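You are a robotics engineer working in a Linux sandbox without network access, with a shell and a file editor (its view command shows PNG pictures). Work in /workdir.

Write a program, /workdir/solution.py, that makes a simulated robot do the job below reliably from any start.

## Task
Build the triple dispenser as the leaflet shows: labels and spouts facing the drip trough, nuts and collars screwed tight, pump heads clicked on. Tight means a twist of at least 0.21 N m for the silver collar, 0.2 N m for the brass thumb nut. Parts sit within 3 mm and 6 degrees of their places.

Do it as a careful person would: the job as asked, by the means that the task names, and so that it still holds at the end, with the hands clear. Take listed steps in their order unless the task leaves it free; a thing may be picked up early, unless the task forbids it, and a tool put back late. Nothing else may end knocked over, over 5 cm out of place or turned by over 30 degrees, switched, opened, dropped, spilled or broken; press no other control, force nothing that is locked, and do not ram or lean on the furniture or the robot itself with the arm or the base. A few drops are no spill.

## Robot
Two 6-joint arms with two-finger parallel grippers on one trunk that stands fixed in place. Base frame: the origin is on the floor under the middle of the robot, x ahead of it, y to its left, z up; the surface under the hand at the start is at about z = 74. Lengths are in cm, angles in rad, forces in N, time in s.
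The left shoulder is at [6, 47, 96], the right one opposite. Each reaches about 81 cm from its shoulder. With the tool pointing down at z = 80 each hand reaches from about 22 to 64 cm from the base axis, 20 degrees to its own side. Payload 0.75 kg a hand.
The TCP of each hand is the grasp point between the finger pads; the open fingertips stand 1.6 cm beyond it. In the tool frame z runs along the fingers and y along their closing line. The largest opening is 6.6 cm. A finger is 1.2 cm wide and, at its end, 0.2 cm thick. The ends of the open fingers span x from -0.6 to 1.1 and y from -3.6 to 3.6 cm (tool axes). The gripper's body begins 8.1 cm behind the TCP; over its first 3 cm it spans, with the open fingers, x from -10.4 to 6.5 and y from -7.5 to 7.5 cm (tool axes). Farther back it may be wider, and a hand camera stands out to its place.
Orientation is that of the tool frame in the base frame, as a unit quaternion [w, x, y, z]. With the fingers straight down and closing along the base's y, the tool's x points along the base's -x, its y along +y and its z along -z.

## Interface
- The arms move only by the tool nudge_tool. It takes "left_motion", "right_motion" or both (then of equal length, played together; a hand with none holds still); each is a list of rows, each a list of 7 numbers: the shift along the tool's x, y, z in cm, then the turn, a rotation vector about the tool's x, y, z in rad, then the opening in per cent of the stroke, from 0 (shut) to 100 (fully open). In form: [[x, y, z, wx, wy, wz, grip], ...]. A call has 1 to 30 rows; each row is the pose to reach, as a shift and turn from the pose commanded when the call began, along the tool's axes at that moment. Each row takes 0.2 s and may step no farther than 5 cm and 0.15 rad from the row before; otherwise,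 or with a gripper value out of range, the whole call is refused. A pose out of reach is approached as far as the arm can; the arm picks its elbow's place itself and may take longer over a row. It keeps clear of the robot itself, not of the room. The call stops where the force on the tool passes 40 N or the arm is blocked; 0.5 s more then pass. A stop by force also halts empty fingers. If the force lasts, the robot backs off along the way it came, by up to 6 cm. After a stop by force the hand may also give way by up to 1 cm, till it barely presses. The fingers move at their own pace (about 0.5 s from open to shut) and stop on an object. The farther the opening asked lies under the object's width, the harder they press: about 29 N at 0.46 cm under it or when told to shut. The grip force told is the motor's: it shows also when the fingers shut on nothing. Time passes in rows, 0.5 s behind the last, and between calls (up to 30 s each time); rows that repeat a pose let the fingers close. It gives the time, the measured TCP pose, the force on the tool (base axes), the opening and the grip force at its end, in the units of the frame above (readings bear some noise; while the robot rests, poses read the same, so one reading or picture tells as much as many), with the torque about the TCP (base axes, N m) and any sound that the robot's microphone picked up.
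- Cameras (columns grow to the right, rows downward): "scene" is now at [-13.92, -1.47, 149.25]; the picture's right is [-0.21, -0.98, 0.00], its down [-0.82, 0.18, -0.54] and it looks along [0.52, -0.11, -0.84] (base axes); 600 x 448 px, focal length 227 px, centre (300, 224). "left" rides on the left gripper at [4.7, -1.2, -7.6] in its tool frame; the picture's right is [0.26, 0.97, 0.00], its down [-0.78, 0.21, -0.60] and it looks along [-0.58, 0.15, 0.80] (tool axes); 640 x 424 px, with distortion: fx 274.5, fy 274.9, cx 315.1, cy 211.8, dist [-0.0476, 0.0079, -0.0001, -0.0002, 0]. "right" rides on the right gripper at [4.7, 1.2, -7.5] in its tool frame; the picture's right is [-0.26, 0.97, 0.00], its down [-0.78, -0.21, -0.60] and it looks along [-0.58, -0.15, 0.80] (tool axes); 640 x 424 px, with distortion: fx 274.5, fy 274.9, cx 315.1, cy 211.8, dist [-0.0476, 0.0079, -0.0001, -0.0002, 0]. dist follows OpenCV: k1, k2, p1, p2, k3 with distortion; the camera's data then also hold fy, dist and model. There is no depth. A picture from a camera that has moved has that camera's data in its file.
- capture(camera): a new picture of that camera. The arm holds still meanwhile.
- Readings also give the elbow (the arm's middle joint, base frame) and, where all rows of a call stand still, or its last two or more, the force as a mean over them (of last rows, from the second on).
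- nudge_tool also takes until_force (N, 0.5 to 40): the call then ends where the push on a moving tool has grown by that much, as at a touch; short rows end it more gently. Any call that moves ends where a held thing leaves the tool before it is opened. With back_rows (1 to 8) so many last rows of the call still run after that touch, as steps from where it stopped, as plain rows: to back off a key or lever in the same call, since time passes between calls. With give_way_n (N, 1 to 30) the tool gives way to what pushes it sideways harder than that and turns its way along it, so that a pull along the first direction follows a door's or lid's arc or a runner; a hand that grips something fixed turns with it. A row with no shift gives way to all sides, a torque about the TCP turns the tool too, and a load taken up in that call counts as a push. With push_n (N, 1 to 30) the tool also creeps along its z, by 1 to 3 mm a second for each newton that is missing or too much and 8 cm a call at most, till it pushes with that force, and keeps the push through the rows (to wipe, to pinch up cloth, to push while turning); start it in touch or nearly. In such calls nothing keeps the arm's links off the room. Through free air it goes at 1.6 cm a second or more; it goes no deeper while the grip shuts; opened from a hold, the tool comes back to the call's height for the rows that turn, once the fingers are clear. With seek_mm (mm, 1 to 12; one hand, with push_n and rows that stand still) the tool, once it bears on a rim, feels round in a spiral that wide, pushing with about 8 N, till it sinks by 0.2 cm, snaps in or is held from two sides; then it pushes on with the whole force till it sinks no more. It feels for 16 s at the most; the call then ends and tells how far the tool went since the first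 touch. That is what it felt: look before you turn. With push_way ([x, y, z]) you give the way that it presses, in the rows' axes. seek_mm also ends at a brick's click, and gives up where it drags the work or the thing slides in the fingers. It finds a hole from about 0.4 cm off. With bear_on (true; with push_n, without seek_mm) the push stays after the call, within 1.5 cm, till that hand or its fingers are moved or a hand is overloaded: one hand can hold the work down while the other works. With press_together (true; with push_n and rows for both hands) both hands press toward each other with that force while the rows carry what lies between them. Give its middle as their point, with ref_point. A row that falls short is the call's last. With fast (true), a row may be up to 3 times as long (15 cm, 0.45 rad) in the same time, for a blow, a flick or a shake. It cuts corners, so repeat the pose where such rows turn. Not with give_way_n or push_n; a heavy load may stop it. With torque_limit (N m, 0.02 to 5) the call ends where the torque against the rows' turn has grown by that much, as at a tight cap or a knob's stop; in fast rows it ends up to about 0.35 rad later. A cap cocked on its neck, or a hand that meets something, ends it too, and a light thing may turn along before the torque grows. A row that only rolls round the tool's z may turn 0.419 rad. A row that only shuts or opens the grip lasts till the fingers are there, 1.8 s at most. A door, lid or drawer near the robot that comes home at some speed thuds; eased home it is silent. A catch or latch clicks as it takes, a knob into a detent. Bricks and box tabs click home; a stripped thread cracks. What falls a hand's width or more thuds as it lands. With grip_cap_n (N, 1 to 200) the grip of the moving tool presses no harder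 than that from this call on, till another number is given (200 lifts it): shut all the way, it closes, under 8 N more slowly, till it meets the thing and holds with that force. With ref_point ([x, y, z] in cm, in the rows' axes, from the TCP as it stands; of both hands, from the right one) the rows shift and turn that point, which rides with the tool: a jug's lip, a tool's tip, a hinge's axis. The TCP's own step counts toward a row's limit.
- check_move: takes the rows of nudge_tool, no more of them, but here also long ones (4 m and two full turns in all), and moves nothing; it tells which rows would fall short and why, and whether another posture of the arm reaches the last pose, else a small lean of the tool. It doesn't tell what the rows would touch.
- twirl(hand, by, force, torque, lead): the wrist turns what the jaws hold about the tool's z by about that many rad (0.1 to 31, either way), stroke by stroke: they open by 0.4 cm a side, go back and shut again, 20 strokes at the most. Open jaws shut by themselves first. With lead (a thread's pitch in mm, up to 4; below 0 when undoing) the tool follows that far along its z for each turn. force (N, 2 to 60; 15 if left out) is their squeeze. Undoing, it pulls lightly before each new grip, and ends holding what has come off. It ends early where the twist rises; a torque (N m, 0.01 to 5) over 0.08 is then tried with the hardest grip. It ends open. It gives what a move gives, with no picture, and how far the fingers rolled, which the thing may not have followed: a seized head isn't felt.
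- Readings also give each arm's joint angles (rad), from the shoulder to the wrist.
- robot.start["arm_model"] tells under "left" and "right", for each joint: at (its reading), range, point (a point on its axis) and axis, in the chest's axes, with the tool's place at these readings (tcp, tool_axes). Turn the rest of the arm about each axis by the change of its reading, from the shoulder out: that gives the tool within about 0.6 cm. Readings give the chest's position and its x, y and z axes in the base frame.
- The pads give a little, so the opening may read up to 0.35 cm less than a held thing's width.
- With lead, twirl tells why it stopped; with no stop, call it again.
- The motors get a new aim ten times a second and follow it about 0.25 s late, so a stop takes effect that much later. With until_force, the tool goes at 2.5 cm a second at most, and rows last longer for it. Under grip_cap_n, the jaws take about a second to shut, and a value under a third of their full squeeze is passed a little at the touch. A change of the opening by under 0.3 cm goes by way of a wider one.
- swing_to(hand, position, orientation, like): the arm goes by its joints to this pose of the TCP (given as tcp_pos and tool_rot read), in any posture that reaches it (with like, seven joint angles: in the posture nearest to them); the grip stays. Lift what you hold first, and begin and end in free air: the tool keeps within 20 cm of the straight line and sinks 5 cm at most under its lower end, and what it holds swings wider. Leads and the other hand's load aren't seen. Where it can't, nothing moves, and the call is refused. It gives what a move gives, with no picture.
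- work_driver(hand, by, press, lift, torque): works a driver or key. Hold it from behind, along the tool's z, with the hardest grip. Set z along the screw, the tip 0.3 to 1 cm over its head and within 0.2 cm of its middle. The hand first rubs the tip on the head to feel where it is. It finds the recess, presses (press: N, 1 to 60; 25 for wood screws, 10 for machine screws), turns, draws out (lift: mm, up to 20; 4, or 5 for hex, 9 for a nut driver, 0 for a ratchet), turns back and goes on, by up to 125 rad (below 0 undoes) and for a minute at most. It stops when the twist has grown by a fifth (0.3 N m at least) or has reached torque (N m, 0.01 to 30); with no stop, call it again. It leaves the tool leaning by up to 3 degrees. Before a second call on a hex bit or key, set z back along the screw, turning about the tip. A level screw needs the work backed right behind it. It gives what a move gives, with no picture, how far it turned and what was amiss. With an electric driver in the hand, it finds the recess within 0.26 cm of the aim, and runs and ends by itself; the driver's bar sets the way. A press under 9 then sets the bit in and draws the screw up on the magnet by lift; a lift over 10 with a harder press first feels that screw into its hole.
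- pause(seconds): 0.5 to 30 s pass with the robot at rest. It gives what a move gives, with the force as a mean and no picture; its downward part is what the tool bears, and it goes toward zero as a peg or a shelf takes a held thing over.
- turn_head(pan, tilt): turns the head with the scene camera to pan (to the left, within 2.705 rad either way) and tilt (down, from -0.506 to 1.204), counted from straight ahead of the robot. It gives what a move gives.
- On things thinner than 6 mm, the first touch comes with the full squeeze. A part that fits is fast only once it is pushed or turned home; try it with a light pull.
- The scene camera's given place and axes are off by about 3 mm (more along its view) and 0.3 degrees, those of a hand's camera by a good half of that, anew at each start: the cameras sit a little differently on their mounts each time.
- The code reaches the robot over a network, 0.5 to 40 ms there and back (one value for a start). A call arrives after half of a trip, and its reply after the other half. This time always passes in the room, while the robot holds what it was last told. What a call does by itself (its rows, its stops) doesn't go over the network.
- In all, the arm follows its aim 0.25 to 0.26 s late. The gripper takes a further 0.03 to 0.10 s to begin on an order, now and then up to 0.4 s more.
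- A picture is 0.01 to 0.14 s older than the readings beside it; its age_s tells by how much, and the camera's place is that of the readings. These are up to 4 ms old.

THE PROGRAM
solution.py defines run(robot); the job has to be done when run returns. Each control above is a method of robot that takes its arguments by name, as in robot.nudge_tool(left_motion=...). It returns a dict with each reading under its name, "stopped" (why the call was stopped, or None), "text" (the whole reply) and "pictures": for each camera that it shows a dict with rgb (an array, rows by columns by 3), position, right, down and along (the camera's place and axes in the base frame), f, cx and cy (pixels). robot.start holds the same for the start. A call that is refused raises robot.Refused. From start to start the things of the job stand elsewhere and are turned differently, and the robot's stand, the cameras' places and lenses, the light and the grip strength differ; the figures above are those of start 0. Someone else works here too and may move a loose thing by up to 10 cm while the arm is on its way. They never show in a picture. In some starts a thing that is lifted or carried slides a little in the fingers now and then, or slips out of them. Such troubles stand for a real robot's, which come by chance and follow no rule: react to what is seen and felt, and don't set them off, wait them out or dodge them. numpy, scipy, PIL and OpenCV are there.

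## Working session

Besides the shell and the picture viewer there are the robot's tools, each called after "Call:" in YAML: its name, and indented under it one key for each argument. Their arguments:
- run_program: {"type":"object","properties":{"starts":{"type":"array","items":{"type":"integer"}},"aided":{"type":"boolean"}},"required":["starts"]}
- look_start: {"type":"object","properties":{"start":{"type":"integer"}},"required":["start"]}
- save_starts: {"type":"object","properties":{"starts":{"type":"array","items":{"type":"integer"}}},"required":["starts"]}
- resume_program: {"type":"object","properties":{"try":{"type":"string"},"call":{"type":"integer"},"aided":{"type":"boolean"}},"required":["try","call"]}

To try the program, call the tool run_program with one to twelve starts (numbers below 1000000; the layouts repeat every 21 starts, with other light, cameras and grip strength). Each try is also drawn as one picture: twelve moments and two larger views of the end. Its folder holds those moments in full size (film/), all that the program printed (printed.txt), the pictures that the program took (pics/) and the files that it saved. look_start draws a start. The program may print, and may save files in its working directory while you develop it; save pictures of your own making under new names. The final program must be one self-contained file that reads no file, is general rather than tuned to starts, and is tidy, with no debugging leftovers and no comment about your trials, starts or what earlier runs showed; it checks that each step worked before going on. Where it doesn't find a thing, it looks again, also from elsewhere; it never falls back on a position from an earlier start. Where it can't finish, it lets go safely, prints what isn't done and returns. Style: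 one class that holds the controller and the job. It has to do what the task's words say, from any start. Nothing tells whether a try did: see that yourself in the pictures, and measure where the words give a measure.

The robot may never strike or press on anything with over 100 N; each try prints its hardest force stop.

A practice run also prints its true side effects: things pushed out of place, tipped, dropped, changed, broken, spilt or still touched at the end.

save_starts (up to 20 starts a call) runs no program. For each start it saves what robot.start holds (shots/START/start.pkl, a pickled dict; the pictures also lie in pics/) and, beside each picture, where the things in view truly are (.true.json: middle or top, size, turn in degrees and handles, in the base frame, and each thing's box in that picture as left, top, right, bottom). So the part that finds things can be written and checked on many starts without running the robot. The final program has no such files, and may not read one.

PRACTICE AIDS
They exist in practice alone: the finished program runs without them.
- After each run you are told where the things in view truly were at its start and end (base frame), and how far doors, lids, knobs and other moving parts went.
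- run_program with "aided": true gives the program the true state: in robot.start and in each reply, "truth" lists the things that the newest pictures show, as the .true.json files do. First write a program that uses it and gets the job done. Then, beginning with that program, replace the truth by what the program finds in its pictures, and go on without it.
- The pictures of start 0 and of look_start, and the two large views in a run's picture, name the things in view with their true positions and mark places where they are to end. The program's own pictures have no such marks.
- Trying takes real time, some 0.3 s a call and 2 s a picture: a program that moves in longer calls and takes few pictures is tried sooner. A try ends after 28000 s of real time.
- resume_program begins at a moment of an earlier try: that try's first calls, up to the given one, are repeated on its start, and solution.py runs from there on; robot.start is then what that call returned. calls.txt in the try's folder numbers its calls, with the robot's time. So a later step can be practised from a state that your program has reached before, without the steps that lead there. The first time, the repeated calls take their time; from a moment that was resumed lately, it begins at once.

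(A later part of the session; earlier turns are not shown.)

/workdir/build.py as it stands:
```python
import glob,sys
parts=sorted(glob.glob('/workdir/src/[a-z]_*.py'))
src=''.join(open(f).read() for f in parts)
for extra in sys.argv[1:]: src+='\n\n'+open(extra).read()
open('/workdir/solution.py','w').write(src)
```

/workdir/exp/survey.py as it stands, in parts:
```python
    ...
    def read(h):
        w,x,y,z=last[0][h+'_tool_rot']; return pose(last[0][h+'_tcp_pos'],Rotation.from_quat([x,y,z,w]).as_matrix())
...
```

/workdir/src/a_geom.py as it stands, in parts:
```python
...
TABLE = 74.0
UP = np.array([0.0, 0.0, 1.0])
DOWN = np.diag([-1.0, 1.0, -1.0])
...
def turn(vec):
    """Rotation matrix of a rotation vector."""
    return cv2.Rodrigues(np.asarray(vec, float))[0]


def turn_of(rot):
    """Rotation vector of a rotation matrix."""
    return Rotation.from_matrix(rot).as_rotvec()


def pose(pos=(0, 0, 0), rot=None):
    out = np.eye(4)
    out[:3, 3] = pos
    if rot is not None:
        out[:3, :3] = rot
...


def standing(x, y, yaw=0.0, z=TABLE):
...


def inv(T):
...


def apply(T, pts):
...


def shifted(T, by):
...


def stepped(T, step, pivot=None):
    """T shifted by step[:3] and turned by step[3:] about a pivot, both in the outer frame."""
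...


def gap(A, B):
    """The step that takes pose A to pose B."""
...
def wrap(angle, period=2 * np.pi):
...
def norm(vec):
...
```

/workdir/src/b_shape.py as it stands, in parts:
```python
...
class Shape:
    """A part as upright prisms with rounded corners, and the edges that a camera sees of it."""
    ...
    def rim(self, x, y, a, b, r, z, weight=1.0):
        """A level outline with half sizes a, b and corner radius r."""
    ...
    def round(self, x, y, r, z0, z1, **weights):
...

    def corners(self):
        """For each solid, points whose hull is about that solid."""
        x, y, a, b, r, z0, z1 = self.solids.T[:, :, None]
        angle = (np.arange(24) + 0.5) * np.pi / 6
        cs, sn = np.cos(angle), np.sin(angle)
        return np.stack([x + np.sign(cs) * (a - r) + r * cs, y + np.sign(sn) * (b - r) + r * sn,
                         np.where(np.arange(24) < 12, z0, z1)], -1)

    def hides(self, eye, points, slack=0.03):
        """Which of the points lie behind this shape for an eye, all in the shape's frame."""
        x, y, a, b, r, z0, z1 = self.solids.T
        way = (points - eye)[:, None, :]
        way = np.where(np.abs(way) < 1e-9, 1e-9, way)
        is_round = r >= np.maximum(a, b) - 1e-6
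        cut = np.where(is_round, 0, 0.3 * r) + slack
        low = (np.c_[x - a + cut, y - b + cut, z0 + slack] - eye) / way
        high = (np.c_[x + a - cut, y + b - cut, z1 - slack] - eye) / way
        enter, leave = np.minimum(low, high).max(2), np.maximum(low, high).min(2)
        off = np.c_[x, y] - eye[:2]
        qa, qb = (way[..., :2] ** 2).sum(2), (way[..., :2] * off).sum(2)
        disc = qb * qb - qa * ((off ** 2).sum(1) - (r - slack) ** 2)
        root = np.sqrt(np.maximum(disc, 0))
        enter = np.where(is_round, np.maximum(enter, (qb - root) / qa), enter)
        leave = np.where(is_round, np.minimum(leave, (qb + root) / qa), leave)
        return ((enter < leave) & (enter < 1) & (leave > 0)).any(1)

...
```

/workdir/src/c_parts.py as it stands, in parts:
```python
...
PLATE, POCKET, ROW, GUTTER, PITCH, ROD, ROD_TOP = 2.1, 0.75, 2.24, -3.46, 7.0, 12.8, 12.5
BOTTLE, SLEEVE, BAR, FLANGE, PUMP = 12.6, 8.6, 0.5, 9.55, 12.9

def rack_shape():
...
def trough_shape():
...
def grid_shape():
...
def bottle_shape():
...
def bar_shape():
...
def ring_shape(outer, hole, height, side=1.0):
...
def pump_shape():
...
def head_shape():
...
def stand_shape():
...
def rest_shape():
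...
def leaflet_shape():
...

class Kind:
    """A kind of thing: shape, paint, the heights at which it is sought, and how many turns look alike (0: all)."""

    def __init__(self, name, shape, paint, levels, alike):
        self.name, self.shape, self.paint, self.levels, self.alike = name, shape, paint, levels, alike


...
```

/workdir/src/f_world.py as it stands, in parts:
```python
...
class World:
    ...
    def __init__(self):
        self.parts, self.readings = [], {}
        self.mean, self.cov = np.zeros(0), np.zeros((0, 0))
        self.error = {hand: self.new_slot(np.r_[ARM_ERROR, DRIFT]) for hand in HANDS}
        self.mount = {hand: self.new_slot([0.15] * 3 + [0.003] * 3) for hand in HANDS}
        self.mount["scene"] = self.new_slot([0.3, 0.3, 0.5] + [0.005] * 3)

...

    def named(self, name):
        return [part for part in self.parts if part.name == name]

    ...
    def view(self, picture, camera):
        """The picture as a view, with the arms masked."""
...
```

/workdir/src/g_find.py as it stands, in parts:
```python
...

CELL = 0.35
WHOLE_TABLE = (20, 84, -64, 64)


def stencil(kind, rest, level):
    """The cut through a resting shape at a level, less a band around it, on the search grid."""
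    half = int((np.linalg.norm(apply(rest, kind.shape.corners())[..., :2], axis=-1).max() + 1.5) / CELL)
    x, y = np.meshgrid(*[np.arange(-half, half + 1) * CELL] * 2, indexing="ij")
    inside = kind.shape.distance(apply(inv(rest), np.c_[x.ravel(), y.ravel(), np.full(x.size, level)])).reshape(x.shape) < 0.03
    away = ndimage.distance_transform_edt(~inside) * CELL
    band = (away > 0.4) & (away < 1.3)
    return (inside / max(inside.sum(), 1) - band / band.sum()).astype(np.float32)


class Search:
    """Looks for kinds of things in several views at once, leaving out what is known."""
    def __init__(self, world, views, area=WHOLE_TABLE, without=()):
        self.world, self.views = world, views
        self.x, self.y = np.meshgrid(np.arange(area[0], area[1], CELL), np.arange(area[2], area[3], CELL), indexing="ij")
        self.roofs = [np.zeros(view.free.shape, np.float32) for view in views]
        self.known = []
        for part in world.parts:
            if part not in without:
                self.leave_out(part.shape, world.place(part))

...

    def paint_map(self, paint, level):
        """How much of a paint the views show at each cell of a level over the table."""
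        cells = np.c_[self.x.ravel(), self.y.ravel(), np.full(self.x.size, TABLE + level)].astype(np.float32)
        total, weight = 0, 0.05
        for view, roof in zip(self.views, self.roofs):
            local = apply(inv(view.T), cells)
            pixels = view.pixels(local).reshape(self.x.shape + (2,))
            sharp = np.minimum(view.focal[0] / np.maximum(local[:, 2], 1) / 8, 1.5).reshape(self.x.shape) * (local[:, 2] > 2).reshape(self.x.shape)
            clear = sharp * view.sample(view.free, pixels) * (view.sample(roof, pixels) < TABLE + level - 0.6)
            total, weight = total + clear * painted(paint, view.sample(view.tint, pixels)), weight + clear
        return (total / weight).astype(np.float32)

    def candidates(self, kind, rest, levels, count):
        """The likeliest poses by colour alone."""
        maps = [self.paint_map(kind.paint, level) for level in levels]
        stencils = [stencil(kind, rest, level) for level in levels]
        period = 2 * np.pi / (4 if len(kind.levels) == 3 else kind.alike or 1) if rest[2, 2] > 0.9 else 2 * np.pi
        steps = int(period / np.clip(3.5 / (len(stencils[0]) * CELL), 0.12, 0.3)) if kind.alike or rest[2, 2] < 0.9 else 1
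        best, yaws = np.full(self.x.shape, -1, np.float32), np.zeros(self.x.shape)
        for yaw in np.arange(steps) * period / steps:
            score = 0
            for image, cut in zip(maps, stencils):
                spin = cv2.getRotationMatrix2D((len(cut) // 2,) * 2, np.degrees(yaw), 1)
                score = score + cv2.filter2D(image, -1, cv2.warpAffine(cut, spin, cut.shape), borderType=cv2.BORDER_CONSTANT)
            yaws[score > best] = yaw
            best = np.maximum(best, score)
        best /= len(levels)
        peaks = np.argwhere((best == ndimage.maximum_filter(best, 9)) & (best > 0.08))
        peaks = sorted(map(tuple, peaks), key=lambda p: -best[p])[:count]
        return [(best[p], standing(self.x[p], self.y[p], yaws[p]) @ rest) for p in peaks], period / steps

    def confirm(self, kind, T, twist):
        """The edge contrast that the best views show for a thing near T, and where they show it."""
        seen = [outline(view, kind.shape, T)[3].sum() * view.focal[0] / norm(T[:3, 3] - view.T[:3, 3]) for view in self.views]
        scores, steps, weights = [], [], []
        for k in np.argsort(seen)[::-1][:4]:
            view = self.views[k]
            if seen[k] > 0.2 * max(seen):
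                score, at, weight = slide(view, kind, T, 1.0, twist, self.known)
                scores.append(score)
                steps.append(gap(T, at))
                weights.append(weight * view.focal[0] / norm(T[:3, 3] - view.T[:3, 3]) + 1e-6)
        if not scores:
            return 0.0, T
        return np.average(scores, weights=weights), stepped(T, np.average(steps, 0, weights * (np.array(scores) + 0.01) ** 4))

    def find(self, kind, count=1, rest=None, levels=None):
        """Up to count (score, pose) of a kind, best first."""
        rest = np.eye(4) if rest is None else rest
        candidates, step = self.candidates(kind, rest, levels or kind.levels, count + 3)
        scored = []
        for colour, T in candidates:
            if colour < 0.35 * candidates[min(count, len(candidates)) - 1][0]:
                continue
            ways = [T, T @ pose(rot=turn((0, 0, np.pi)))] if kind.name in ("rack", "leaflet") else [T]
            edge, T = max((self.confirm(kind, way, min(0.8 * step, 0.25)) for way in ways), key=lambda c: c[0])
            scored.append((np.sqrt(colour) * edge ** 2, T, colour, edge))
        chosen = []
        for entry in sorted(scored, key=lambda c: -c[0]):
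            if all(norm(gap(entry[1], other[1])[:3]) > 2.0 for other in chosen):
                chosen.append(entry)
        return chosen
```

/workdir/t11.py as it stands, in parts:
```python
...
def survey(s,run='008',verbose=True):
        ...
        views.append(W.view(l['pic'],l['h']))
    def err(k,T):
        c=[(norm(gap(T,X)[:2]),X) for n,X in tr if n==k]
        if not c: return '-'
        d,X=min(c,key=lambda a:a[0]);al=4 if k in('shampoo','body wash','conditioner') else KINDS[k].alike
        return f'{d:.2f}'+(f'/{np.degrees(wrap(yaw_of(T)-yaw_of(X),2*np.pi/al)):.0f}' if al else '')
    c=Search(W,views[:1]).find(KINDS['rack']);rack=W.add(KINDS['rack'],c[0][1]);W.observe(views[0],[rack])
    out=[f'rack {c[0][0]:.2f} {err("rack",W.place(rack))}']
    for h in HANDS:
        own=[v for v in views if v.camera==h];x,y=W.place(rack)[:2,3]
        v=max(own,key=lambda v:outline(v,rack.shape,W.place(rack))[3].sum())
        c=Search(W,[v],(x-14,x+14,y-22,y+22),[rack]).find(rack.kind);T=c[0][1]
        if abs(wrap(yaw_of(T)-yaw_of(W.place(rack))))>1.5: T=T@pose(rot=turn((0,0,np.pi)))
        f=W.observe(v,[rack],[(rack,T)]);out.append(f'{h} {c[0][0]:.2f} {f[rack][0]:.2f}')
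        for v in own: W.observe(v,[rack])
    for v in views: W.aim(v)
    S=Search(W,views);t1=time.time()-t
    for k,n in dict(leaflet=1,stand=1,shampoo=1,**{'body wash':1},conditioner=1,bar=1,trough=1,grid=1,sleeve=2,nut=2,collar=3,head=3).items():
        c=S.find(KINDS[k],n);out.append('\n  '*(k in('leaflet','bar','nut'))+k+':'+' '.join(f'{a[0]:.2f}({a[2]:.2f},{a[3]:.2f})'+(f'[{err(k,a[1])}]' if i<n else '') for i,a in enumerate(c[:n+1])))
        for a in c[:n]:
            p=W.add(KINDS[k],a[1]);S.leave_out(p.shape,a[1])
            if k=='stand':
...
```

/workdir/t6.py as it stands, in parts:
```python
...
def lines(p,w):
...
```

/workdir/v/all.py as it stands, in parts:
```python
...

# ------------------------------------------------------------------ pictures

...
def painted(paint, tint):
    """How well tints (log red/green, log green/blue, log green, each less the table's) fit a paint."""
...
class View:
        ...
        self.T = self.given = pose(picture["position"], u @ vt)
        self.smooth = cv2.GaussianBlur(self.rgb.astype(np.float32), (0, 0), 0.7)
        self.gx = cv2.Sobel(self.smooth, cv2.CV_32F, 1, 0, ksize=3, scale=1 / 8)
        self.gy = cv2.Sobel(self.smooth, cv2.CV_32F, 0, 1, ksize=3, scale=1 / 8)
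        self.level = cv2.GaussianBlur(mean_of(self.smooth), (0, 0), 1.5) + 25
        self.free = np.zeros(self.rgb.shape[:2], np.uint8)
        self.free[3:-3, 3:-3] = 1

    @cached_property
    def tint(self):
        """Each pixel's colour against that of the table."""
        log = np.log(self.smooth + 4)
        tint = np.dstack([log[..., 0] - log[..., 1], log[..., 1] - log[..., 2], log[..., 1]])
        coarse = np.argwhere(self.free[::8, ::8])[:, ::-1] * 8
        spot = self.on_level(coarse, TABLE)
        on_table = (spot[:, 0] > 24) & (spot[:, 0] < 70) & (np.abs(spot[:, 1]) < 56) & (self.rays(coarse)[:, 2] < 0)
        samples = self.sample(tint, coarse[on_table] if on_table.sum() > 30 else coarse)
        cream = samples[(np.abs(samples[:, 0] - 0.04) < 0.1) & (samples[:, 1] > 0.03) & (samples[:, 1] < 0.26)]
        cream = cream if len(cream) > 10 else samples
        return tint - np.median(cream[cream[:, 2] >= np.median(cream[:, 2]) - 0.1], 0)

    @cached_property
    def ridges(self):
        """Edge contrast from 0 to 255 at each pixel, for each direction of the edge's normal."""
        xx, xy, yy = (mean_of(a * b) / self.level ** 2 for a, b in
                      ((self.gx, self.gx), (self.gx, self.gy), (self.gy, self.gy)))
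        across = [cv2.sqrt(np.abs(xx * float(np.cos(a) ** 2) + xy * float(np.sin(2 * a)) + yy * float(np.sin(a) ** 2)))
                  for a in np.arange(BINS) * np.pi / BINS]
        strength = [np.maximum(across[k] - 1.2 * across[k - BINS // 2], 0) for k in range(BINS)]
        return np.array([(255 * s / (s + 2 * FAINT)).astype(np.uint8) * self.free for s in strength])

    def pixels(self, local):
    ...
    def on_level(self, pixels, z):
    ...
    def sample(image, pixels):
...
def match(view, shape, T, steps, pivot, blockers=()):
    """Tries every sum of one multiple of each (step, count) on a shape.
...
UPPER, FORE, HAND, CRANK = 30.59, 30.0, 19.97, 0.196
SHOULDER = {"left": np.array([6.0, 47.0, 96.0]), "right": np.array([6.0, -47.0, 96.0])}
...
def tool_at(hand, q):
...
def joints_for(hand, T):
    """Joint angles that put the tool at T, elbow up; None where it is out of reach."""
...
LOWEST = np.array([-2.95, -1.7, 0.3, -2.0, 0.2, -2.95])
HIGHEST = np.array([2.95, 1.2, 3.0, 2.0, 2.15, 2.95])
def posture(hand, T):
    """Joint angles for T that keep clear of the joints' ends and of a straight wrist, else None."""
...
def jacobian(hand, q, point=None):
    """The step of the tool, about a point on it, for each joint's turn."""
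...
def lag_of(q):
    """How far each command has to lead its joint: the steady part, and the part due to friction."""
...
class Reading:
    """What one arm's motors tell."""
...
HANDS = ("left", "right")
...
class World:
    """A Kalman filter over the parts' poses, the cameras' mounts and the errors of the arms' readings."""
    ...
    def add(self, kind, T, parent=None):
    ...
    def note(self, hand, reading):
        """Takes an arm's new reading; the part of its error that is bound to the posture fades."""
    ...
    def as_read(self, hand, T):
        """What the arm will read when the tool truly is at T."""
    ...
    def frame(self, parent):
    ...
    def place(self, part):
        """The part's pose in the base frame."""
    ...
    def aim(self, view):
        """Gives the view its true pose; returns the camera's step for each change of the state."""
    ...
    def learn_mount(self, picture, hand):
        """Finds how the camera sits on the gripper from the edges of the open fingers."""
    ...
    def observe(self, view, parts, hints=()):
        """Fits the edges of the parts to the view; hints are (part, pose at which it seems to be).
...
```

```bash
cd /workdir && python - <<'E'
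s=open('src/g_find.py').read()
s=s.replace('''CELL = 0.35
WHOLE_TABLE = (20, 84, -64, 64)
''','''CELL = 0.35
WHOLE_TABLE = (16, 84, -66, 66)


def table_outline(view):
    """The corners of the table top, from a view of all of it."""
    image = (painted("table", view.tint) > 0.5).astype(np.uint8) * view.free
    count, labels = cv2.connectedComponents(cv2.morphologyEx(image, cv2.MORPH_OPEN, np.ones((3, 3))))
    top = labels == 1 + np.bincount(labels.ravel(), minlength=count + 1)[1:].argmax()
    spots = view.on_level(np.argwhere(top)[::3, ::-1], TABLE)[:, :2]
    return cv2.boxPoints(cv2.minAreaRect(spots.astype(np.float32)))
''')
s=s.replace('''        self.known = []
''','''        self.known = []
        self.inside = world.from_edge(np.stack([self.x, self.y], -1))
''')
s=s.replace('''        best /= len(levels)
''','''        best = best / len(levels) * (self.inside > 1.2)
''')
s=s.replace('''            clear = sharp * view.sample(view.free, pixels) *''','''            clear = sharp * (self.inside > 0.5) * view.sample(view.free, pixels) *''')
open('src/g_find.py','w').write(s)
s=open('src/f_world.py').read()
s=s.replace('''        self.parts, self.readings = [], {}
''','''        self.parts, self.readings, self.table = [], {}, None
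''')
s=s.replace('''    def named(self''','''    def from_edge(self, spots):
        """How far spots (x, y) lie inside the table's edge."""
        middle = self.table.mean(0)
        halves = (self.table[1:3] - self.table[:2]) / 2
        return np.minimum(*(norm(half) - np.abs((spots - middle) @ half) / norm(half) for half in halves))

    def named(self''')
open('src/f_world.py','w').write(s)
s=open('t11.py').read()
s=s.replace("    def err(k,T)","    W.table=table_outline(views[0]);print(W.table.round(1).tolist())\n    def err(k,T)")
s=s.replace("out.append(f'{h} {c","out.append(f'{h} v{views.index(v)} {c")
open('t11.py','w').write(s)
E
python t11.py 14
```

```text
[[22.0, 61.70000076293945], [22.399999618530273, -71.5], [103.9000015258789, -71.30000305175781], [103.5, 61.900001525878906]]
14 rack 0.38 0.35/0 left v8 0.16 0.50 right v10 0.12 0.44 
  leaflet:0.16(0.41,0.50)[-] 0.16(0.52,0.47) stand:0.22(0.51,0.56)[-] shampoo:0.31(0.45,0.67)[0.81/0] body wash:0.29(0.47,0.65)[0.56/11] 0.03(0.24,0.24) conditioner:0.19(0.34,0.58)[0.19/6] 0.01(0.30,0.14) 
  bar:0.16(0.48,0.48)[1.97/0] 0.13(0.48,0.44) trough:0.37(0.57,0.70)[1.24/-0] 0.22(0.65,0.52) grid:0.34(0.73,0.63)[1.68/1] 0.16(0.63,0.45) sleeve:0.29(0.68,0.59)[0.16] 0.06(0.68,0.28)[21.56] 0.04(0.71,0.22) 
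  nut:0.38(0.53,0.72)[-] 0.34(0.63,0.65)[-] collar:0.32(0.64,0.64)[14.87] 0.28(0.68,0.58)[2.36] 0.08(0.57,0.33)[26.39] 0.04(0.60,0.23) head:0.13(0.62,0.41)[25.17/147] 0.13(0.65,0.40)[28.48/-47] 0.10(0.61,0.36)[15.18/155] 0.06(0.67,0.28) 
  final 0.82/-1 - - 3.38 3.08 1.74 0.62/1 0.77/5 0.45/-3 1.97/0 0.81/-0 1.35/1 0.14 21.56 - - 14.65 1.29 26.39 25.17/147 27.98/-46 16.04/156 t 4.5 18.8 22.4
```

View /workdir/v/a.png

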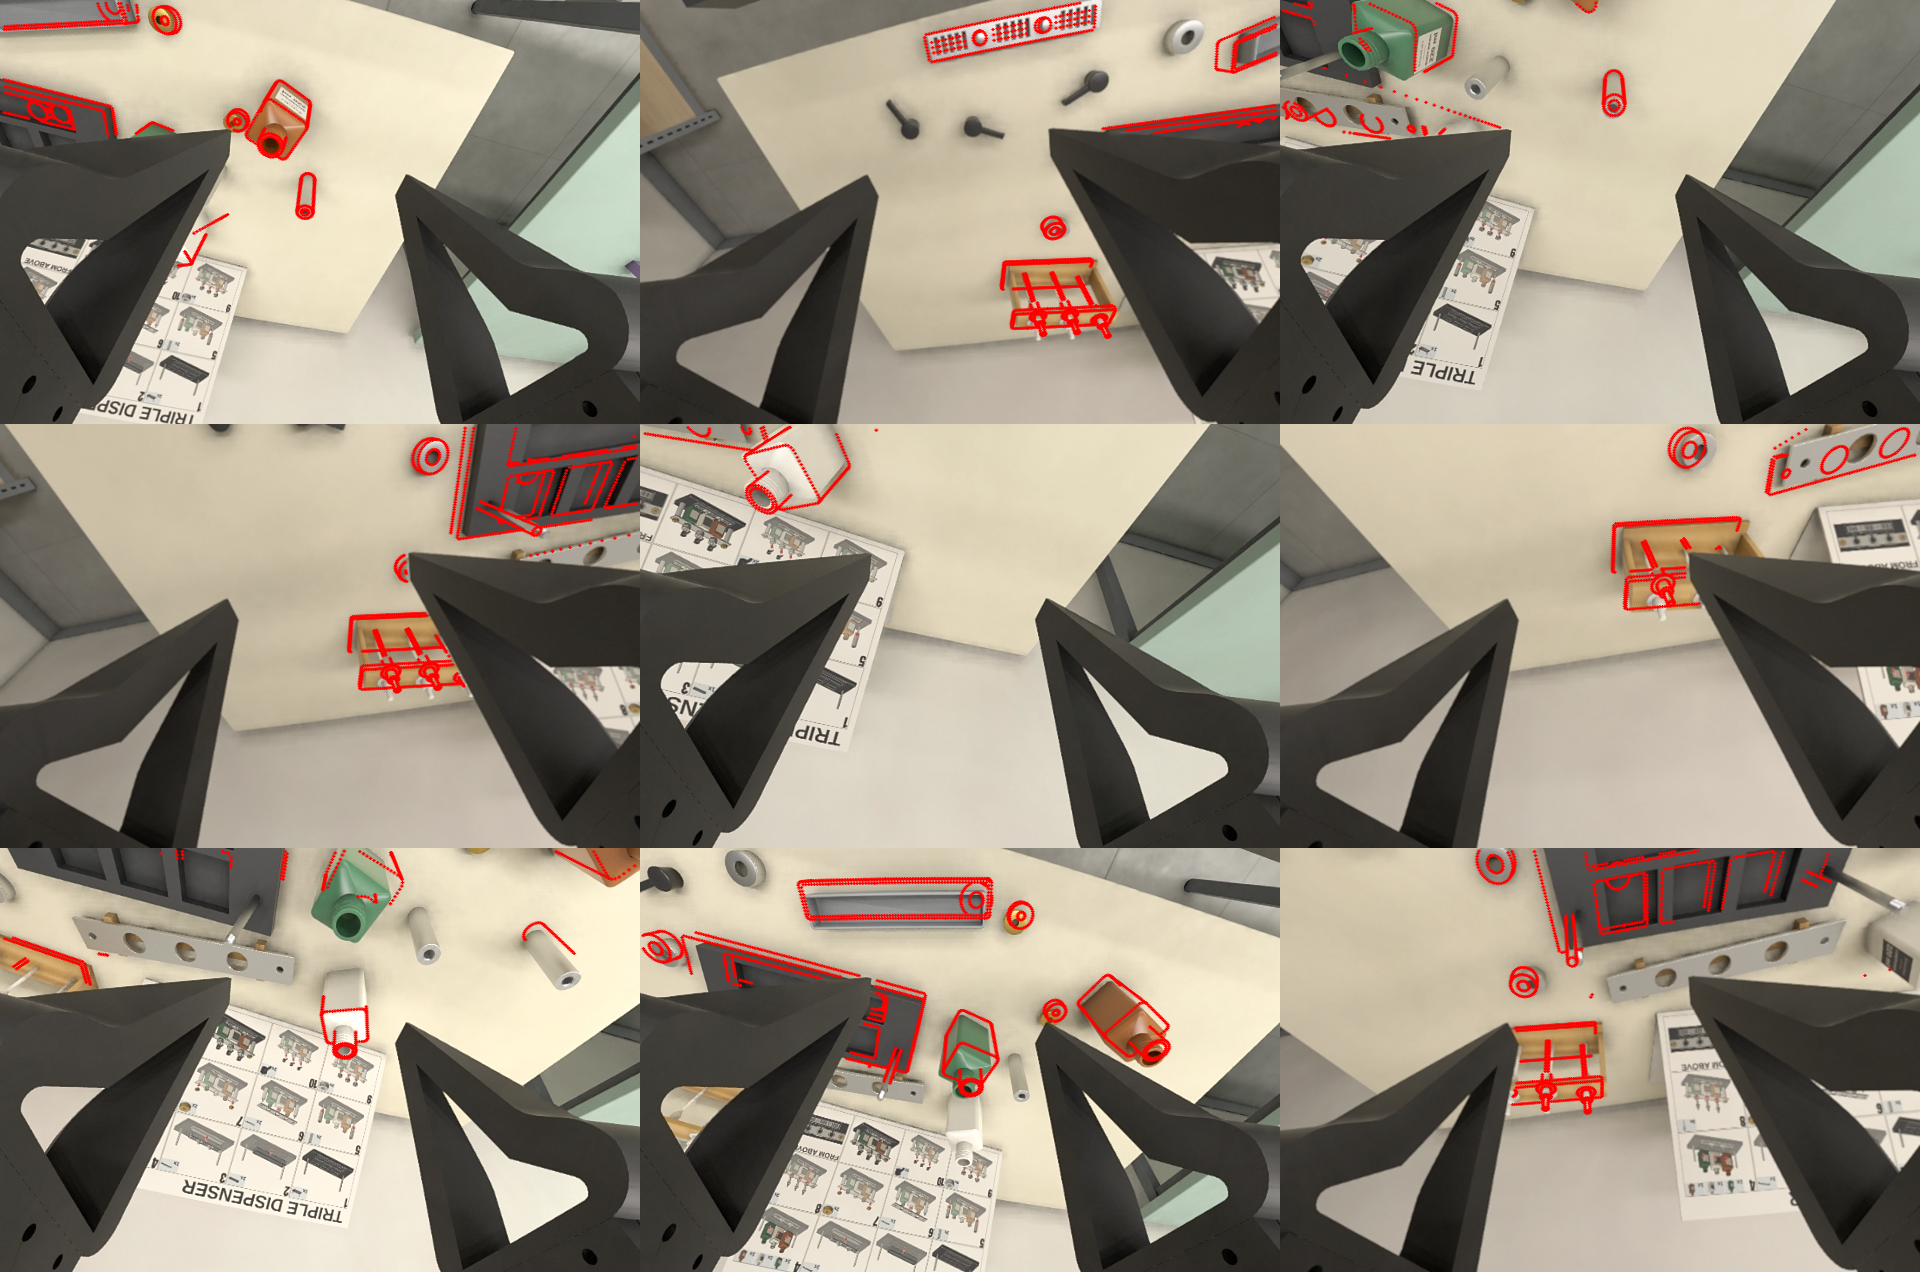

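```bash
cd /workdir && python - <<'E'
s=open('src/g_find.py').read()
a=s.index('    def paint_map');b=s.index('    def confirm')
s=s[:a]+'''    def paint_map(self, paint, level):
        """How much of a paint the views show at each cell of a level over the table."""
        size = self.x.shape[::-1]
        few = [cv2.resize(axis, (size[0] // 8 + 2, size[1] // 8 + 2), interpolation=cv2.INTER_LINEAR) for axis in (self.x, self.y)]
        cells = np.c_[few[0].ravel(), few[1].ravel(), np.full(few[0].size, TABLE + level)]
        total, weight = np.zeros(self.x.shape, np.float32), np.float32(0.05)
        for view, roof in zip(self.views, self.roofs):
            local = apply(inv(view.T), cells)
            sharp = np.minimum(view.focal[0] / np.maximum(local[:, 2], 1) / 8, 1.5) * (local[:, 2] > 2)
            pixels, sharp = (cv2.resize(values.astype(np.float32).reshape(few[0].shape + (-1,)), size)
                             for values in (view.pixels(local), sharp))
            clear = sharp * view.sample(view.free, pixels) * (view.sample(roof, pixels) < TABLE + level - 0.6)
            total, weight = total + clear * painted(paint, view.sample(view.tint, pixels)), weight + clear
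        return (total / weight * (self.inside > 0.5)).astype(np.float32)

    def candidates(self, kind, rest, levels, count):
        """The likeliest poses by colour alone, and the step between the turns that were tried."""
        maps = [self.paint_map(kind.paint, level) for level in levels]
        stencils = [stencil(kind, rest, level) for level in levels]
        first, last = kind.turns if rest[2, 2] > 0.9 else (0, 2 * np.pi)
        step = np.clip(3.5 / (len(stencils[0]) * CELL), 0.1, 0.26)
        best, yaws = np.full(self.x.shape, -1, np.float32), np.zeros(self.x.shape)
        for yaw in np.arange(first, last + 0.01, step):
            score = 0
            for image, cut in zip(maps, stencils):
                spin = cv2.getRotationMatrix2D((len(cut) // 2,) * 2, np.degrees(yaw), 1)
                score = score + cv2.filter2D(image, -1, cv2.warpAffine(cut, spin, cut.shape), borderType=cv2.BORDER_CONSTANT)
            yaws[score > best] = yaw
            best = np.maximum(best, score)
        best = best / len(levels) * (self.inside > 1.2)
        peaks = np.argwhere((best == ndimage.maximum_filter(best, 9)) & (best > 0.08))
        peaks = sorted(map(tuple, peaks), key=lambda p: -best[p])[:count]
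        return [(best[p], standing(self.x[p], self.y[p], yaws[p]) @ rest) for p in peaks], step

'''+s[b:]
s=s.replace('''if kind.name in ("rack", "leaflet") else''','''if kind.name == "rack" else''')
s=s.replace('min(0.8 * step, 0.25)','step')
open('src/g_find.py','w').write(s)

s=open('src/c_parts.py').read()
a=s.index('class Kind')
s=s[:a]+'''class Grip:
    """Where the pads hold a part: a spot, the lowest level of the fingertips, the width, the closing lines."""

    def __init__(self, spot, floor, width, ways=range(0, 360, 15), spare=2.4, leans=(0,), cost=0.0):
        self.spot, self.floor, self.width, self.ways = np.array(spot, float), floor, width, np.radians(ways)
        self.opening, self.leans, self.cost = min(width + spare, OPEN), np.radians(leans), cost

    def tool(self, way, pitch, lean=0.0):
        """The tool's pose in the part's frame."""
        rot = turn((0, 0, way - np.pi / 2)) @ turn((lean, 0, 0)) @ turn((0, pitch, 0)) @ DOWN
        depth = (self.spot[2] - self.floor - 0.5 * abs(rot[2, 0])) / max(-rot[2, 2], 0.05)
        return pose(self.spot - rot @ (0.2, 0, TIP - np.clip(depth, 0.1, 1.3)), rot)


class Kind:
    """A kind of thing: its shape and paint, the levels and turns at which it is sought, and its grips.

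    alike tells how many turns about the upright look the same, 0 for a round thing.
    """

    def __init__(self, name, shape, paint, levels, alike, grips=(), turns=None):
        self.name, self.shape, self.paint, self.levels, self.alike, self.grips = name, shape, paint, levels, alike, grips
        self.turns = turns or (0, 2 * np.pi / alike if alike else 0)


def bottle_kind(name, paint):
    return Kind(name, bottle_shape(), paint, [4, 8, 11.5], 1, [Grip((0, 0, 11.6), 10.5, 2.44)], (0, np.pi / 2))


ALONG, ACROSS = (0, 180), (90, 270)
KINDS = {kind.name: kind for kind in (
    Kind("rack", rack_shape(), "black", [0.6], 1, [
        Grip((x, y, 1.7), 1.0, 1.58, ALONG) for x in (-3.5, 3.5) for y in (1.5, 3.2)], (0, np.pi)),
    Kind("leaflet", leaflet_shape(), "white", [0.5], 1, turns=(-2.0, -1.1)),
    Kind("stand", stand_shape(), "wood", [0.5, 10.3], 2),
    Kind("rest", rest_shape(), "wood", [1.0], 2),
    bottle_kind("shampoo", "brown"), bottle_kind("conditioner", "white"), bottle_kind("body wash", "green"),
    Kind("bar", bar_shape(), "steel", [0.4], 2, [Grip((0, 0, 0.25), -0.5, 4.3, ACROSS, 1.6)] + [
        Grip((x, 0, 0.3), -0.4, 4.2, ALONG, 1.5, (0, -5, 5), 1.0) for x in (-3.5, 3.5)]),
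    Kind("trough", trough_shape(), "steel", [0.2], 2, [
        Grip((x, 0, 2.2), 1.5, 3.6, ACROSS, cost=abs(x) / 15) for x in (0, -3, 3)]),
    Kind("grid", grid_shape(), "steel", [2.0], 2, [Grip((x, 0, 2.9), 2.15, 1.32, spare=1.4) for x in (-3.5, 3.5)]),
    Kind("sleeve", ring_shape(1.07, 0.52, SLEEVE, 0.5), "steel", [8.4], 0, [Grip((0, 0, 7.5), 6.3, 2.14)]),
    Kind("nut", ring_shape(1.3, 0.41, NUT), "brass", [0.8], 0, [Grip((0, 0, 0.75), 0.1, 2.6)]),
    Kind("collar", ring_shape(1.66, 0.74, COLLAR), "steel", [1.2], 0, [Grip((0, 0, 1.1), 0.2, 3.32)]),
    Kind("head", head_shape(), "black", [1.6], 1, [
        Grip((0, 0, 1.3), 0.3, 2.4, [way + off for way in ALONG for off in (0, -15, 15, -30, 30)])]),
    Kind("pump", pump_shape(), "white", [9.6], 0, [Grip((0, 0, 10.6), 9.8, 1.36)]),
)}
'''
s=s.replace("BOTTLE, SLEEVE, BAR, FLANGE, PUMP = 12.6, 8.6, 0.5, 9.55, 12.9","BOTTLE, SLEEVE, BAR, NUT, COLLAR, FLANGE, PUMP = 12.6, 8.6, 0.5, 1.2, 1.8, 9.55, 12.9\nOPEN, TIP = 6.62, 1.58")
open('src/c_parts.py','w').write(s)

s=open('src/b_shape.py').read()
s=s.replace('''    def corners(self):''','''    @cached_property
    def corners(self):''')
s=s.replace('''    def hides(self''','''    @cached_property
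    def skin(self):
        """Points all over the solids' sides."""
        points = []
        for x, y, a, b, r, z0, z1 in self.solids:
            for z in np.linspace(z0, z1, 2 + int((z1 - z0) / 2.5)):
                ring = Shape().rim(x, y, max(a, 0.26), max(b, 0.26), max(r, 0.26), z).points
                points.append(ring[::3])
        return np.vstack(points)

    @cached_property
    def box(self):
        corners = self.corners.reshape(-1, 3)
        return corners.min(0) - 0.1, corners.max(0) + 0.1

    def hides(self''')
open('src/b_shape.py','w').write(s)
import glob
for f in glob.glob('src/*.py'):
    s=open(f).read().replace('.corners()','.corners');open(f,'w').write(s)
E
cat > src/h_plan.py <<'E'


# ------------------------------------------------------------------ planning

def gripper_balls(width):
    """The gripper as balls (x, y, z, radius) in the tool's frame."""
    finger = [(1.8, y, -4.5, 1.1) for y in (1.3, 2.1)]
    for d in (0.14, 0.7, 1.4, 2.2, 3.1, 4.2, 5.5, 7.0):
        r = 0.12 + 0.163 * d
        finger += [(x, 0.098 * d + r, TIP - d, r) for x in np.linspace(r - 0.17 - 0.357 * d, 0.8 + 0.205 * d - r, 3)]
    finger = np.array(finger) + (0, width / 2, 0, 0)
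    rail = [(x, y, -8.8, 1.5) for x in (-0.8, 0.8) for y in np.linspace(-6.4, 6.4, 7)]
    camera = [(5.3, y, z, 1.35) for y in (-2.3, 0, 2.3) for z in (-8.4, -11)]
    housing = [(x, y, -10.9, 1.6) for x in (-9.4, -6.5, -3.5) for y in (-1.2, 1.2)] + [(-8.5, 0, -12.5, 2.6)]
    wrist = [(0, 0, z, 4) for z in (-13, -17, -21)]
    return np.vstack([finger, finger * (1, -1, 1, 1), rail, camera, housing, wrist])


class Room:
    """What stands in the way of one arm."""

    def __init__(self, world, hand, without=(), extra=()):
        self.hand = hand
        self.things = [(part.shape, inv(world.place(part))) for part in world.parts
                       if part not in without and part.parent not in HANDS]
        self.things += [(shape, inv(T)) for shape, T in extra]

    def distance(self, points, radii=0.0, table=True, enough=3.0):
        """How far the balls are from the nearest thing, up to enough."""
        radii = np.broadcast_to(radii, len(points))
        out = np.minimum(points[:, 2] - radii - TABLE if table else np.full(len(points), enough), enough)
        for shape, back in self.things:
            local = apply(back, points)
            near = np.flatnonzero(np.maximum(shape.box[0] - local, local - shape.box[1]).max(1) < radii + enough)
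            if len(near):
                out[near] = np.minimum(out[near], shape.distance(local[near]) - radii[near])
        return out

    def clearance(self, tools, width, load=None, table=True):
        """For each tool pose the room around the fingertips or the load, and around the rest of the arm."""
        balls = gripper_balls(width)
        if load is not None:
            balls = np.vstack([balls, np.c_[load, np.zeros(len(load))]])
        is_tip = np.r_[(balls[:, 2] > -1.0) | (balls[:, 3] == 0), [False] * 4]
        points = []
        for T in tools:
            q = joints_for(self.hand, T)
            fore = turn((0, 0, q[0])) @ turn((0, q[1] + q[2], 0))[:, 2]
            points += [apply(T, balls[:, :3]), apply(T, (0, 0, -HAND)) - np.outer((5, 10, 15, 20), fore)]
        radii = np.tile(np.r_[balls[:, 3], [4] * 4], len(tools))
        room = self.distance(np.vstack(points), radii, table).reshape(len(tools), -1)
        return room[:, is_tip].min(1), room[:, ~is_tip].min(1)


def strain(hand, T, limit=60.1):
    """How awkward a tool pose is for the arm; infinite where it is not reached."""
    q = posture(hand, T)
    span = norm(apply(T, (0, 0, -HAND)) - SHOULDER[hand])
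    if q is None or span > limit:
        return np.inf
    return 0.12 * max(span - 57.5, 0) ** 2 + 2 * max(0.6 - q[4], 0) + 0.5 * max(abs(q[5]) - 2.4, 0) + 0.1 * abs(q[3])


def wrist_of(T):
    return apply(T, (0, 0, -HAND))


def routes(hand, start, goal):
    """Ways from one tool pose to another, the lowest first: up, across and down."""
    relative = Rotation.from_matrix(goal[:3, :3] @ start[:3, :3].T).as_quat()
    twist = wrap(2 * np.arctan2(relative[2], relative[3]))
    rest = turn_of(turn((0, 0, -twist)) @ goal[:3, :3] @ start[:3, :3].T)
    begin, end = wrist_of(start), wrist_of(goal)

    def raised(wrist, level):
        out = np.r_[wrist[:2], max(wrist[2], level)] - SHOULDER[hand]
        out[:2] *= min(1, np.sqrt(max(norm(wrist - SHOULDER[hand]), 59) ** 2 - out[2] ** 2) / norm(out[:2]))
        return out + SHOULDER[hand]

    for level in (0, *np.arange(min(begin[2], end[2]) + 3, 138, 3.0)):
        for spin in (twist, twist - np.sign(twist + 1e-9) * 2 * np.pi):
            keys = np.array([begin, raised(begin, level), raised(end, level), end])
            lengths = np.linalg.norm(np.diff(keys, axis=0), axis=1) + 1e-6
            lengths[1] = max(lengths[1], 25 * (abs(spin) + norm(rest)))
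            marks = np.r_[0, np.cumsum(lengths)]
            tools, last = [], None
            for at in np.linspace(0, marks[-1], 2 + int(marks[-1] / 1.6)):
                share = np.clip((at - marks[1]) / lengths[1], 0, 1)
                rot = turn((0, 0, share * spin)) @ turn(share * rest) @ start[:3, :3]
                T = pose(np.array([np.interp(at, marks, keys[:, k]) for k in range(3)]) + HAND * rot[:, 2], rot)
                q = joints_for(hand, T)
                if q is None or q[4] < 0.12 or abs(q[5]) > 3.02 or (last is not None and np.abs(q - last).max() > 0.6):
                    break
                tools.append(T)
                last = q
            else:
                yield tools
                break


class Hold:
    """One hand's grasp of a part: the grip and the tool's pose in the part's frame."""

    def __init__(self, hand, grip, tool, cost):
        self.hand, self.grip, self.tool, self.cost = hand, grip, tool, cost


def holds_of(kind, most=55):
    """Every grasp of a kind; a pitched tool costs more."""
    return [Hold(hand, grip, grip.tool(way, np.radians(pitch), lean), grip.cost + (pitch / 25) ** 2 + abs(pitch) / 40 + 8 * abs(lean))
            for grip in kind.grips for way in grip.ways for lean in grip.leans for hand in HANDS
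            for pitch in (0, *(sign * p for p in range(7, most + 1, 7) for sign in (-1, 1)))]


class Station:
    """A pose at which a part is picked up or set down, with the straight rise that goes with it."""

    def __init__(self, world, part, T, rise, opening=None):
        self.part, self.T, self.rise, self.opening, self.costs = part, T, rise, opening, {}
        self.rooms = {hand: Room(world, hand, [part]) for hand in HANDS}

    def bound(self, holds):
        """A lower bound of each hold's cost here, from the reach alone."""
        wrists = apply(self.T, np.array([wrist_of(hold.tool) for hold in holds])) - [SHOULDER[hold.hand] for hold in holds]
        span = np.maximum(np.linalg.norm(wrists, axis=1), np.linalg.norm(wrists + self.rise * UP, axis=1))
        return np.where(span > 60.1, np.inf, 0.12 * np.maximum(span - 57.5, 0) ** 2)

    def cost(self, hold):
        if hold not in self.costs:
            tools = [shifted(self.T @ hold.tool, UP * up) for up in np.linspace(0, self.rise, 3)]
            cost = max(strain(hold.hand, T) for T in tools)
            if cost < np.inf and abs(joints_for(hold.hand, tools[0])[5] - joints_for(hold.hand, tools[2])[5]) < 1:
                opening = hold.grip.width + 0.9 if self.opening is None else hold.grip.opening
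                tips, body = self.rooms[hold.hand].clearance(tools, opening, table=False)
                balls = gripper_balls(opening)
                balls = balls[balls[:, 2] < -1.0]
                own = (self.part.shape.distance(apply(hold.tool, balls[:, :3])) - balls[:, 3]).min()
                low = (apply(tools[0], balls[:, :3])[:, 2] - balls[:, 3]).min() - TABLE
                body = min(body.min(), low)
                fits = tips.min() > -0.02 and body > 0.35 and own > -0.05
                cost = cost + 0.5 * max(1.5 - body, 0) ** 2 + 2 * max(0.25 - tips.min(), 0) if fits else np.inf
            else:
                cost = np.inf
            self.costs[hold] = cost
        return self.costs[hold]


def cheapest(options, cost, limit=400):
    """The option of least cost; options are (lower bound, option)."""
    best, chosen = np.inf, None
    for count, (bound, option) in enumerate(sorted(options, key=lambda o: o[0])):
        if bound >= best - 0.05 or (count > limit and chosen is not None):
            break
        value = cost(option)
        if value < best:
            best, chosen = value, option
    return best, chosen
E
cat > src/i_ctrl.py <<'E'


# ------------------------------------------------------------------ the controller and the job

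class Trouble(Exception):
    """A step did not work."""


def other(hand):
    return "left" if hand == "right" else "right"


def side_of(hand):
    return 1 if hand == "left" else -1


def pitched(x, y, z, pitch=0.0, yaw=0.0):
    """A tool pose with the fingers down, pitched forward and then turned."""
    return pose((x, y, z), turn((0, 0, yaw)) @ turn((0, -pitch, 0)) @ DOWN)


class Builder:
    """Moves the arms, keeps track of the parts and builds the dispenser."""

    def __init__(self, robot):
        self.robot, self.world = robot, World()
        self.aim, self.grip = {}, {hand: 100.0 for hand in HANDS}
        self.learned = {hand: np.zeros((2, 6)) for hand in HANDS}
        self.take(robot.start)

    # -------------------------------------------------------------- talking to the robot

    def take(self, reply):
        for hand in HANDS:
            self.world.note(hand, Reading(hand, reply))
        return reply

    def load(self, hand):
        return next((part for part in self.world.parts if part.parent == hand), None)

    def joints(self, hand):
        """The joint angles, finer than they are read."""
        now = self.world.readings[hand]
        q = joints_for(hand, now.pose)
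        return now.joints if q is None else q

    def lead(self, hand, q, way):
        """How far the command has to lead joints at q that move this way (+1, -1)."""
        steady, friction = lag_of(q)
        return steady + way * friction + np.where(way > 0, *self.learned[hand])

    def anchor(self, hand):
        """Makes the commanded pose known again, in free air."""
        q = self.world.readings[hand].joints
        q = np.clip(q + lag_of(q)[0], LOWEST - 0.05, HIGHEST + 0.05)
        T = tool_at(hand, q)
        like = np.insert(q * (-1, 1, 1, -1, 1, -1) if hand == "left" else q, 2, 0.0)
        self.take(self.robot.swing_to(hand=hand, position=T[:3, 3].tolist(), like=like.tolist(),
                                      orientation=np.roll(Rotation.from_matrix(T[:3, :3]).as_quat(), 1).tolist()))
        self.aim[hand] = T

    def play(self, hand, aims, **options):
        """Commands the poses one after the other, with more rows where a step is too long."""
        poses, last = [], self.aim[hand]
        for T in aims:
            step = gap(last, T)
            count = int(max(norm(step[:3]) / 4.8, norm(step[3:]) / 0.14)) + 1
            poses += [stepped(last, step * (k + 1) / count) for k in range(count)]
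            last = T
        for first in range(0, len(poses), 30):
            back = inv(self.aim[hand])
            rows = [[*(back @ T)[:3, 3].tolist(), *turn_of((back @ T)[:3, :3]).tolist(), self.grip[hand]]
                    for T in poses[first:first + 30]]
            reply = self.take(self.robot.nudge_tool(**{hand + "_motion": rows}, **options))
            self.aim[hand] = poses[first:first + 30][-1]
            if reply["stopped"]:
                self.guess_aim(hand)
                break
        return reply

    def guess_aim(self, hand):
        """After a call that moved the hand by itself, the command is taken to lie near the reading."""
        q = self.joints(hand)
        self.aim[hand] = tool_at(hand, q + lag_of(q)[0])

    def set_grip(self, hand, width):
        self.grip[hand] = float(np.clip(100 * width / OPEN, 0, 100))
        return self.play(hand, [self.aim[hand]] * 2)

    def capture(self, camera):
        return self.world.view(self.robot.capture(camera=camera)["pictures"][camera], camera)

    # -------------------------------------------------------------- moving

    def drive(self, hand, targets, learn=True, **options):
        """Takes the joints through the targets, leading each by its sag and friction."""
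        start = q = self.joints(hand)
        aimed = joints_for(hand, self.aim[hand])
        extra = (start if aimed is None else aimed) - start - lag_of(start)[0]
        aims, ways = [], np.zeros(6)
        for target in targets:
            moves = np.abs(target - q) > 0.0012
            ways = np.where(moves, np.sign(target - q), ways)
            q = np.where(moves, target, q)
            command = q + np.where(ways != 0, self.lead(hand, q, ways), lag_of(q)[0] + extra)
            command[2] = max(command[2], CRANK + 0.08)
            aims.append(tool_at(hand, command))
        reply = self.play(hand, aims, **options)
        if learn and not reply["stopped"]:
            short = np.clip(q - self.joints(hand), -0.01, 0.01)
            for row, way in enumerate((1, -1)):
                self.learned[hand][row] = np.clip(self.learned[hand][row] + 0.6 * short * (ways == way), -0.03, 0.03)
        return reply

    def follow(self, hand, tools, speed, learn=True, **options):
        """Moves the tool through true poses, easing in and out; speed in cm a row."""
        reads = [self.world.readings[hand].pose] + [self.world.as_read(hand, T) for T in tools]
        steps = [gap(a, b) for a, b in zip(reads, reads[1:])]
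        marks = np.r_[0, np.cumsum([max(norm(s[:3]), 30 * norm(s[3:]), 1e-6) for s in steps])]
        ramp_rows = 3 if speed > 1 else 1
        count = int(np.ceil(marks[-1] / speed)) + ramp_rows - 1
        pace = np.minimum(np.minimum(np.arange(1, count + 1), np.arange(count, 0, -1) * 0.7) / ramp_rows, 1)
        targets = []
        for at in np.cumsum(pace) / pace.sum() * marks[-1]:
            k = min(np.searchsorted(marks, at - 1e-9) - 1, len(steps) - 1)
            T = stepped(reads[k], steps[k] * (at - marks[k]) / (marks[k + 1] - marks[k]))
            span = wrist_of(T) - SHOULDER[hand]
            targets.append(joints_for(hand, shifted(T, span * min(60.35 / norm(span) - 1, 0))))
        return self.drive(hand, targets, learn, **options)

    def travel(self, hand, goal, speed=3.6):
        """Takes the tool to a true pose by the lowest way that keeps clear of everything."""
        part = self.load(hand)
        load = None if part is None else apply(part.local, part.shape.skin)
        width = max(self.world.readings[hand].width, self.grip[hand] * OPEN / 100)
        self.make_room(hand, goal)
        room, best = Room(self.world, hand), (-np.inf, None)
        start = self.world.tool(hand)
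        span = wrist_of(start) - SHOULDER[hand]
        start = shifted(start, span * min(60.3 / norm(span) - 1, 0))
        for tools in routes(hand, start, goal):
            free = np.minimum(*room.clearance(tools, width, load))
            steps = np.arange(len(tools))
            wanted = np.minimum(np.minimum(free[0] - 0.2 + 0.5 * steps, free[-1] - 0.2 + 0.5 * steps[::-1]), 2.3)
            best = max(best, ((free - wanted).min(), tools), key=lambda option: option[0])
            if best[0] >= 0:
                break
        if best[0] < -1.5:
            raise Trouble(f"the {hand} arm has no free way")
        reply = self.follow(hand, best[1][1:], speed)
        if reply["stopped"]:
            raise Trouble(f"the {hand} arm was stopped: {reply['stopped']}")

    def park(self, hand):
        self.travel(hand, pitched(27, 50 * side_of(hand), 106))

    def make_room(self, hand, goal):
        """Parks the other arm if it may be in the way."""
        far = side_of(hand) * (goal[1, 3] - self.world.tool(other(hand))[1, 3])
        if far < 38 and self.world.tool(other(hand))[1, 3] * side_of(hand) > -42:
            self.park(other(hand))

    def trim(self, hand, goal, point, within=0.05):
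        """Brings a point of the tool over its place at the goal pose, and turns the tool right, by the wrist."""
        for _ in range(6):
            now = self.world.tool(hand)
            miss = np.r_[(apply(goal, point) - apply(now, point))[:2], gap(now, goal)[5]]
            if norm(miss[:2]) < within and abs(miss[2]) < 0.008:
                break
            q = self.joints(hand)
            if norm(miss[:2]) > 0.45:
                self.follow(hand, [shifted(goal, UP * (now[2, 3] - goal[2, 3]))], 0.5)
                continue
            slope = jacobian(hand, q, apply(tool_at(hand, q), point))[[0, 1, 5], 3:]
            self.drive(hand, [q + np.r_[0, 0, 0, np.linalg.solve(slope, miss)]])
        return norm((apply(goal, point) - apply(self.world.tool(hand), point))[:2])
E
cat > src/j_see.py <<'E'

    # -------------------------------------------------------------- looking

    def viewpoint(self, hand, spot, distance, from_way=None, part=None):
        """A reachable tool pose whose camera sees a spot clear of the fingers, or None."""
        eye = np.array([4.72, -1.24 * side_of(hand), -7.58])
        sight = eye + distance * np.array([-0.25, 0.08 * side_of(hand), 0.965])
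        room, options = Room(self.world, hand), []
        for yaw in np.radians(np.arange(-90, 91, 15)):
            for pitch in np.radians(np.arange(-10, 51, 10)):
                rot = pitched(0, 0, 0, pitch, yaw)[:3, :3]
                T = pose(spot - rot @ sight, rot)
                way = (apply(T, eye) - spot) / distance
                cost = 0.5 * abs(yaw - 0.26 * side_of(hand)) + (abs(pitch) if from_way is None else 6 * (1 - way @ from_way))
                options.append((cost + strain(hand, T, 59.5), T))

        def cost_of(option):
            bound, T = option
            line = spot + np.outer(np.linspace(0.12, 1, 25), apply(T, eye) - spot)
            hidden = Room(self.world, hand, [part]).distance(line, table=False).min() < 0.8
            return bound + 3 * hidden if min(free.min() for free in room.clearance([T], OPEN)) > 2.5 else np.inf

        _, chosen = cheapest([(bound, (bound, T)) for bound, T in options], cost_of)
        return None if chosen is None else chosen[1]

    def look_from(self, hand, T):
        self.grip[hand] = 100.0
        self.travel(hand, T)
        return self.capture(hand)

    def survey(self):
        """Finds the table and everything on it, and learns the errors of both arms."""
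        world = self.world
        for hand in HANDS:
            self.anchor(hand)
            self.follow(hand, [pitched(27, 52 * side_of(hand), 107)], 3.6)
            world.learn_mount(self.robot.capture(camera=hand)["pictures"][hand], hand)
        self.take(self.robot.turn_head(pan=0.0, tilt=0.9))
        scene = self.capture("scene")
        world.table = table_outline(scene)
        for name, area in (("rack", WHOLE_TABLE), ("leaflet", (60, 92, -35, 35))):
            found = Search(world, [scene], area).find(KINDS[name])
            if not found:
                raise Trouble(f"the {name} is not to be seen")
            world.add(KINDS[name], found[0][1])
        rack, views = world.parts[0], [scene]
        world.observe(scene, world.parts)
        for hand in HANDS:
            side = side_of(hand)
            view = self.look_from(hand, pitched(world.place(rack)[0, 3] - 12, 14 * side, 103, 0.17, 0.1 * side))
            for step, count in ((0.008, 16), (0.004, 5)):
                turns = [(np.r_[0, 0, 0, axis * step * gain], count // gain) for axis, gain in zip(view.T[:3, :3].T, (1, 1, 2))]
                _, seems, _ = match(view, rack.shape, world.place(rack) if count > 5 else seems, turns, view.T[:3, 3])
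            world.observe(view, [rack], [(rack, seems)])
            views.append(view)
            for x, y, z, pitch, yaw in SURVEY:
                self.follow(hand, [pitched(x, y * side, z, pitch, yaw * side)], 3.6)
                views.append(self.capture(hand))
                world.observe(views[-1], [rack])
        return views
E
cat > src/z_run.py <<'E'


SURVEY = ((26, 20, 105, -0.05, 0.26), (33, 24, 106, 0.55, 0.26), (48, 42, 104, 0.3, 0.1), (38, 42, 106, 0.05, 0.26), (26, 46, 107, -0.05, 0.26))
E
cat > exp/survey.py <<'E'
import pickle,time,os
class Dev(Builder):
    log=[]
    def capture(self,camera):
        r=self.robot.capture(camera=camera);self.log.append(dict(h=camera,rd=dict(self.world.readings),pic=r['pictures'][camera],truth=r.get('truth')))
        return self.world.view(r['pictures'][camera],camera)
def run(robot):
    b=Dev(robot);t=time.time()
    b.survey()
    pickle.dump([{**l,'rd':{h:vars(r) for h,r in l['rd'].items()}} for l in b.log],open('log.pkl','wb'))
    print(round(time.time()-t),round(time.process_time()))
    rng=np.random.default_rng(1);out=[]
    for h in HANDS:
        s=side_of(h)
        for x,y,z,p in((34,3,100,.2),(50,30,100,0),(30,25,101,0)):
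            G=pitched(x,y*s,z,p,rng.uniform(-1,1));pt=np.array([0,0,1.5]);e=lambda G:(apply(b.world.tool(h),pt)-apply(G,pt)).round(2).tolist()
            b.travel(h,shifted(G,UP*2.5));row=[e(shifted(G,UP*2.5))];b.follow(h,[G],.6);row.append(e(G));c=b.robot.pause(seconds=.5)['clock']
            b.trim(h,G,pt);row.append(e(G));row.append(round(b.robot.pause(seconds=.5)['clock']-c,1))
            for k in range(3):
                T=b.world.tool(h);G=shifted(G,-UP*.7);b.follow(h,[shifted(T,apply(G,pt)-apply(T,pt))],.25);row.append(e(G))
            print(h[0],str(row).replace(' ','').replace('0.','.'))
E
python build.py exp/survey.py
```

```text
(no output)
```

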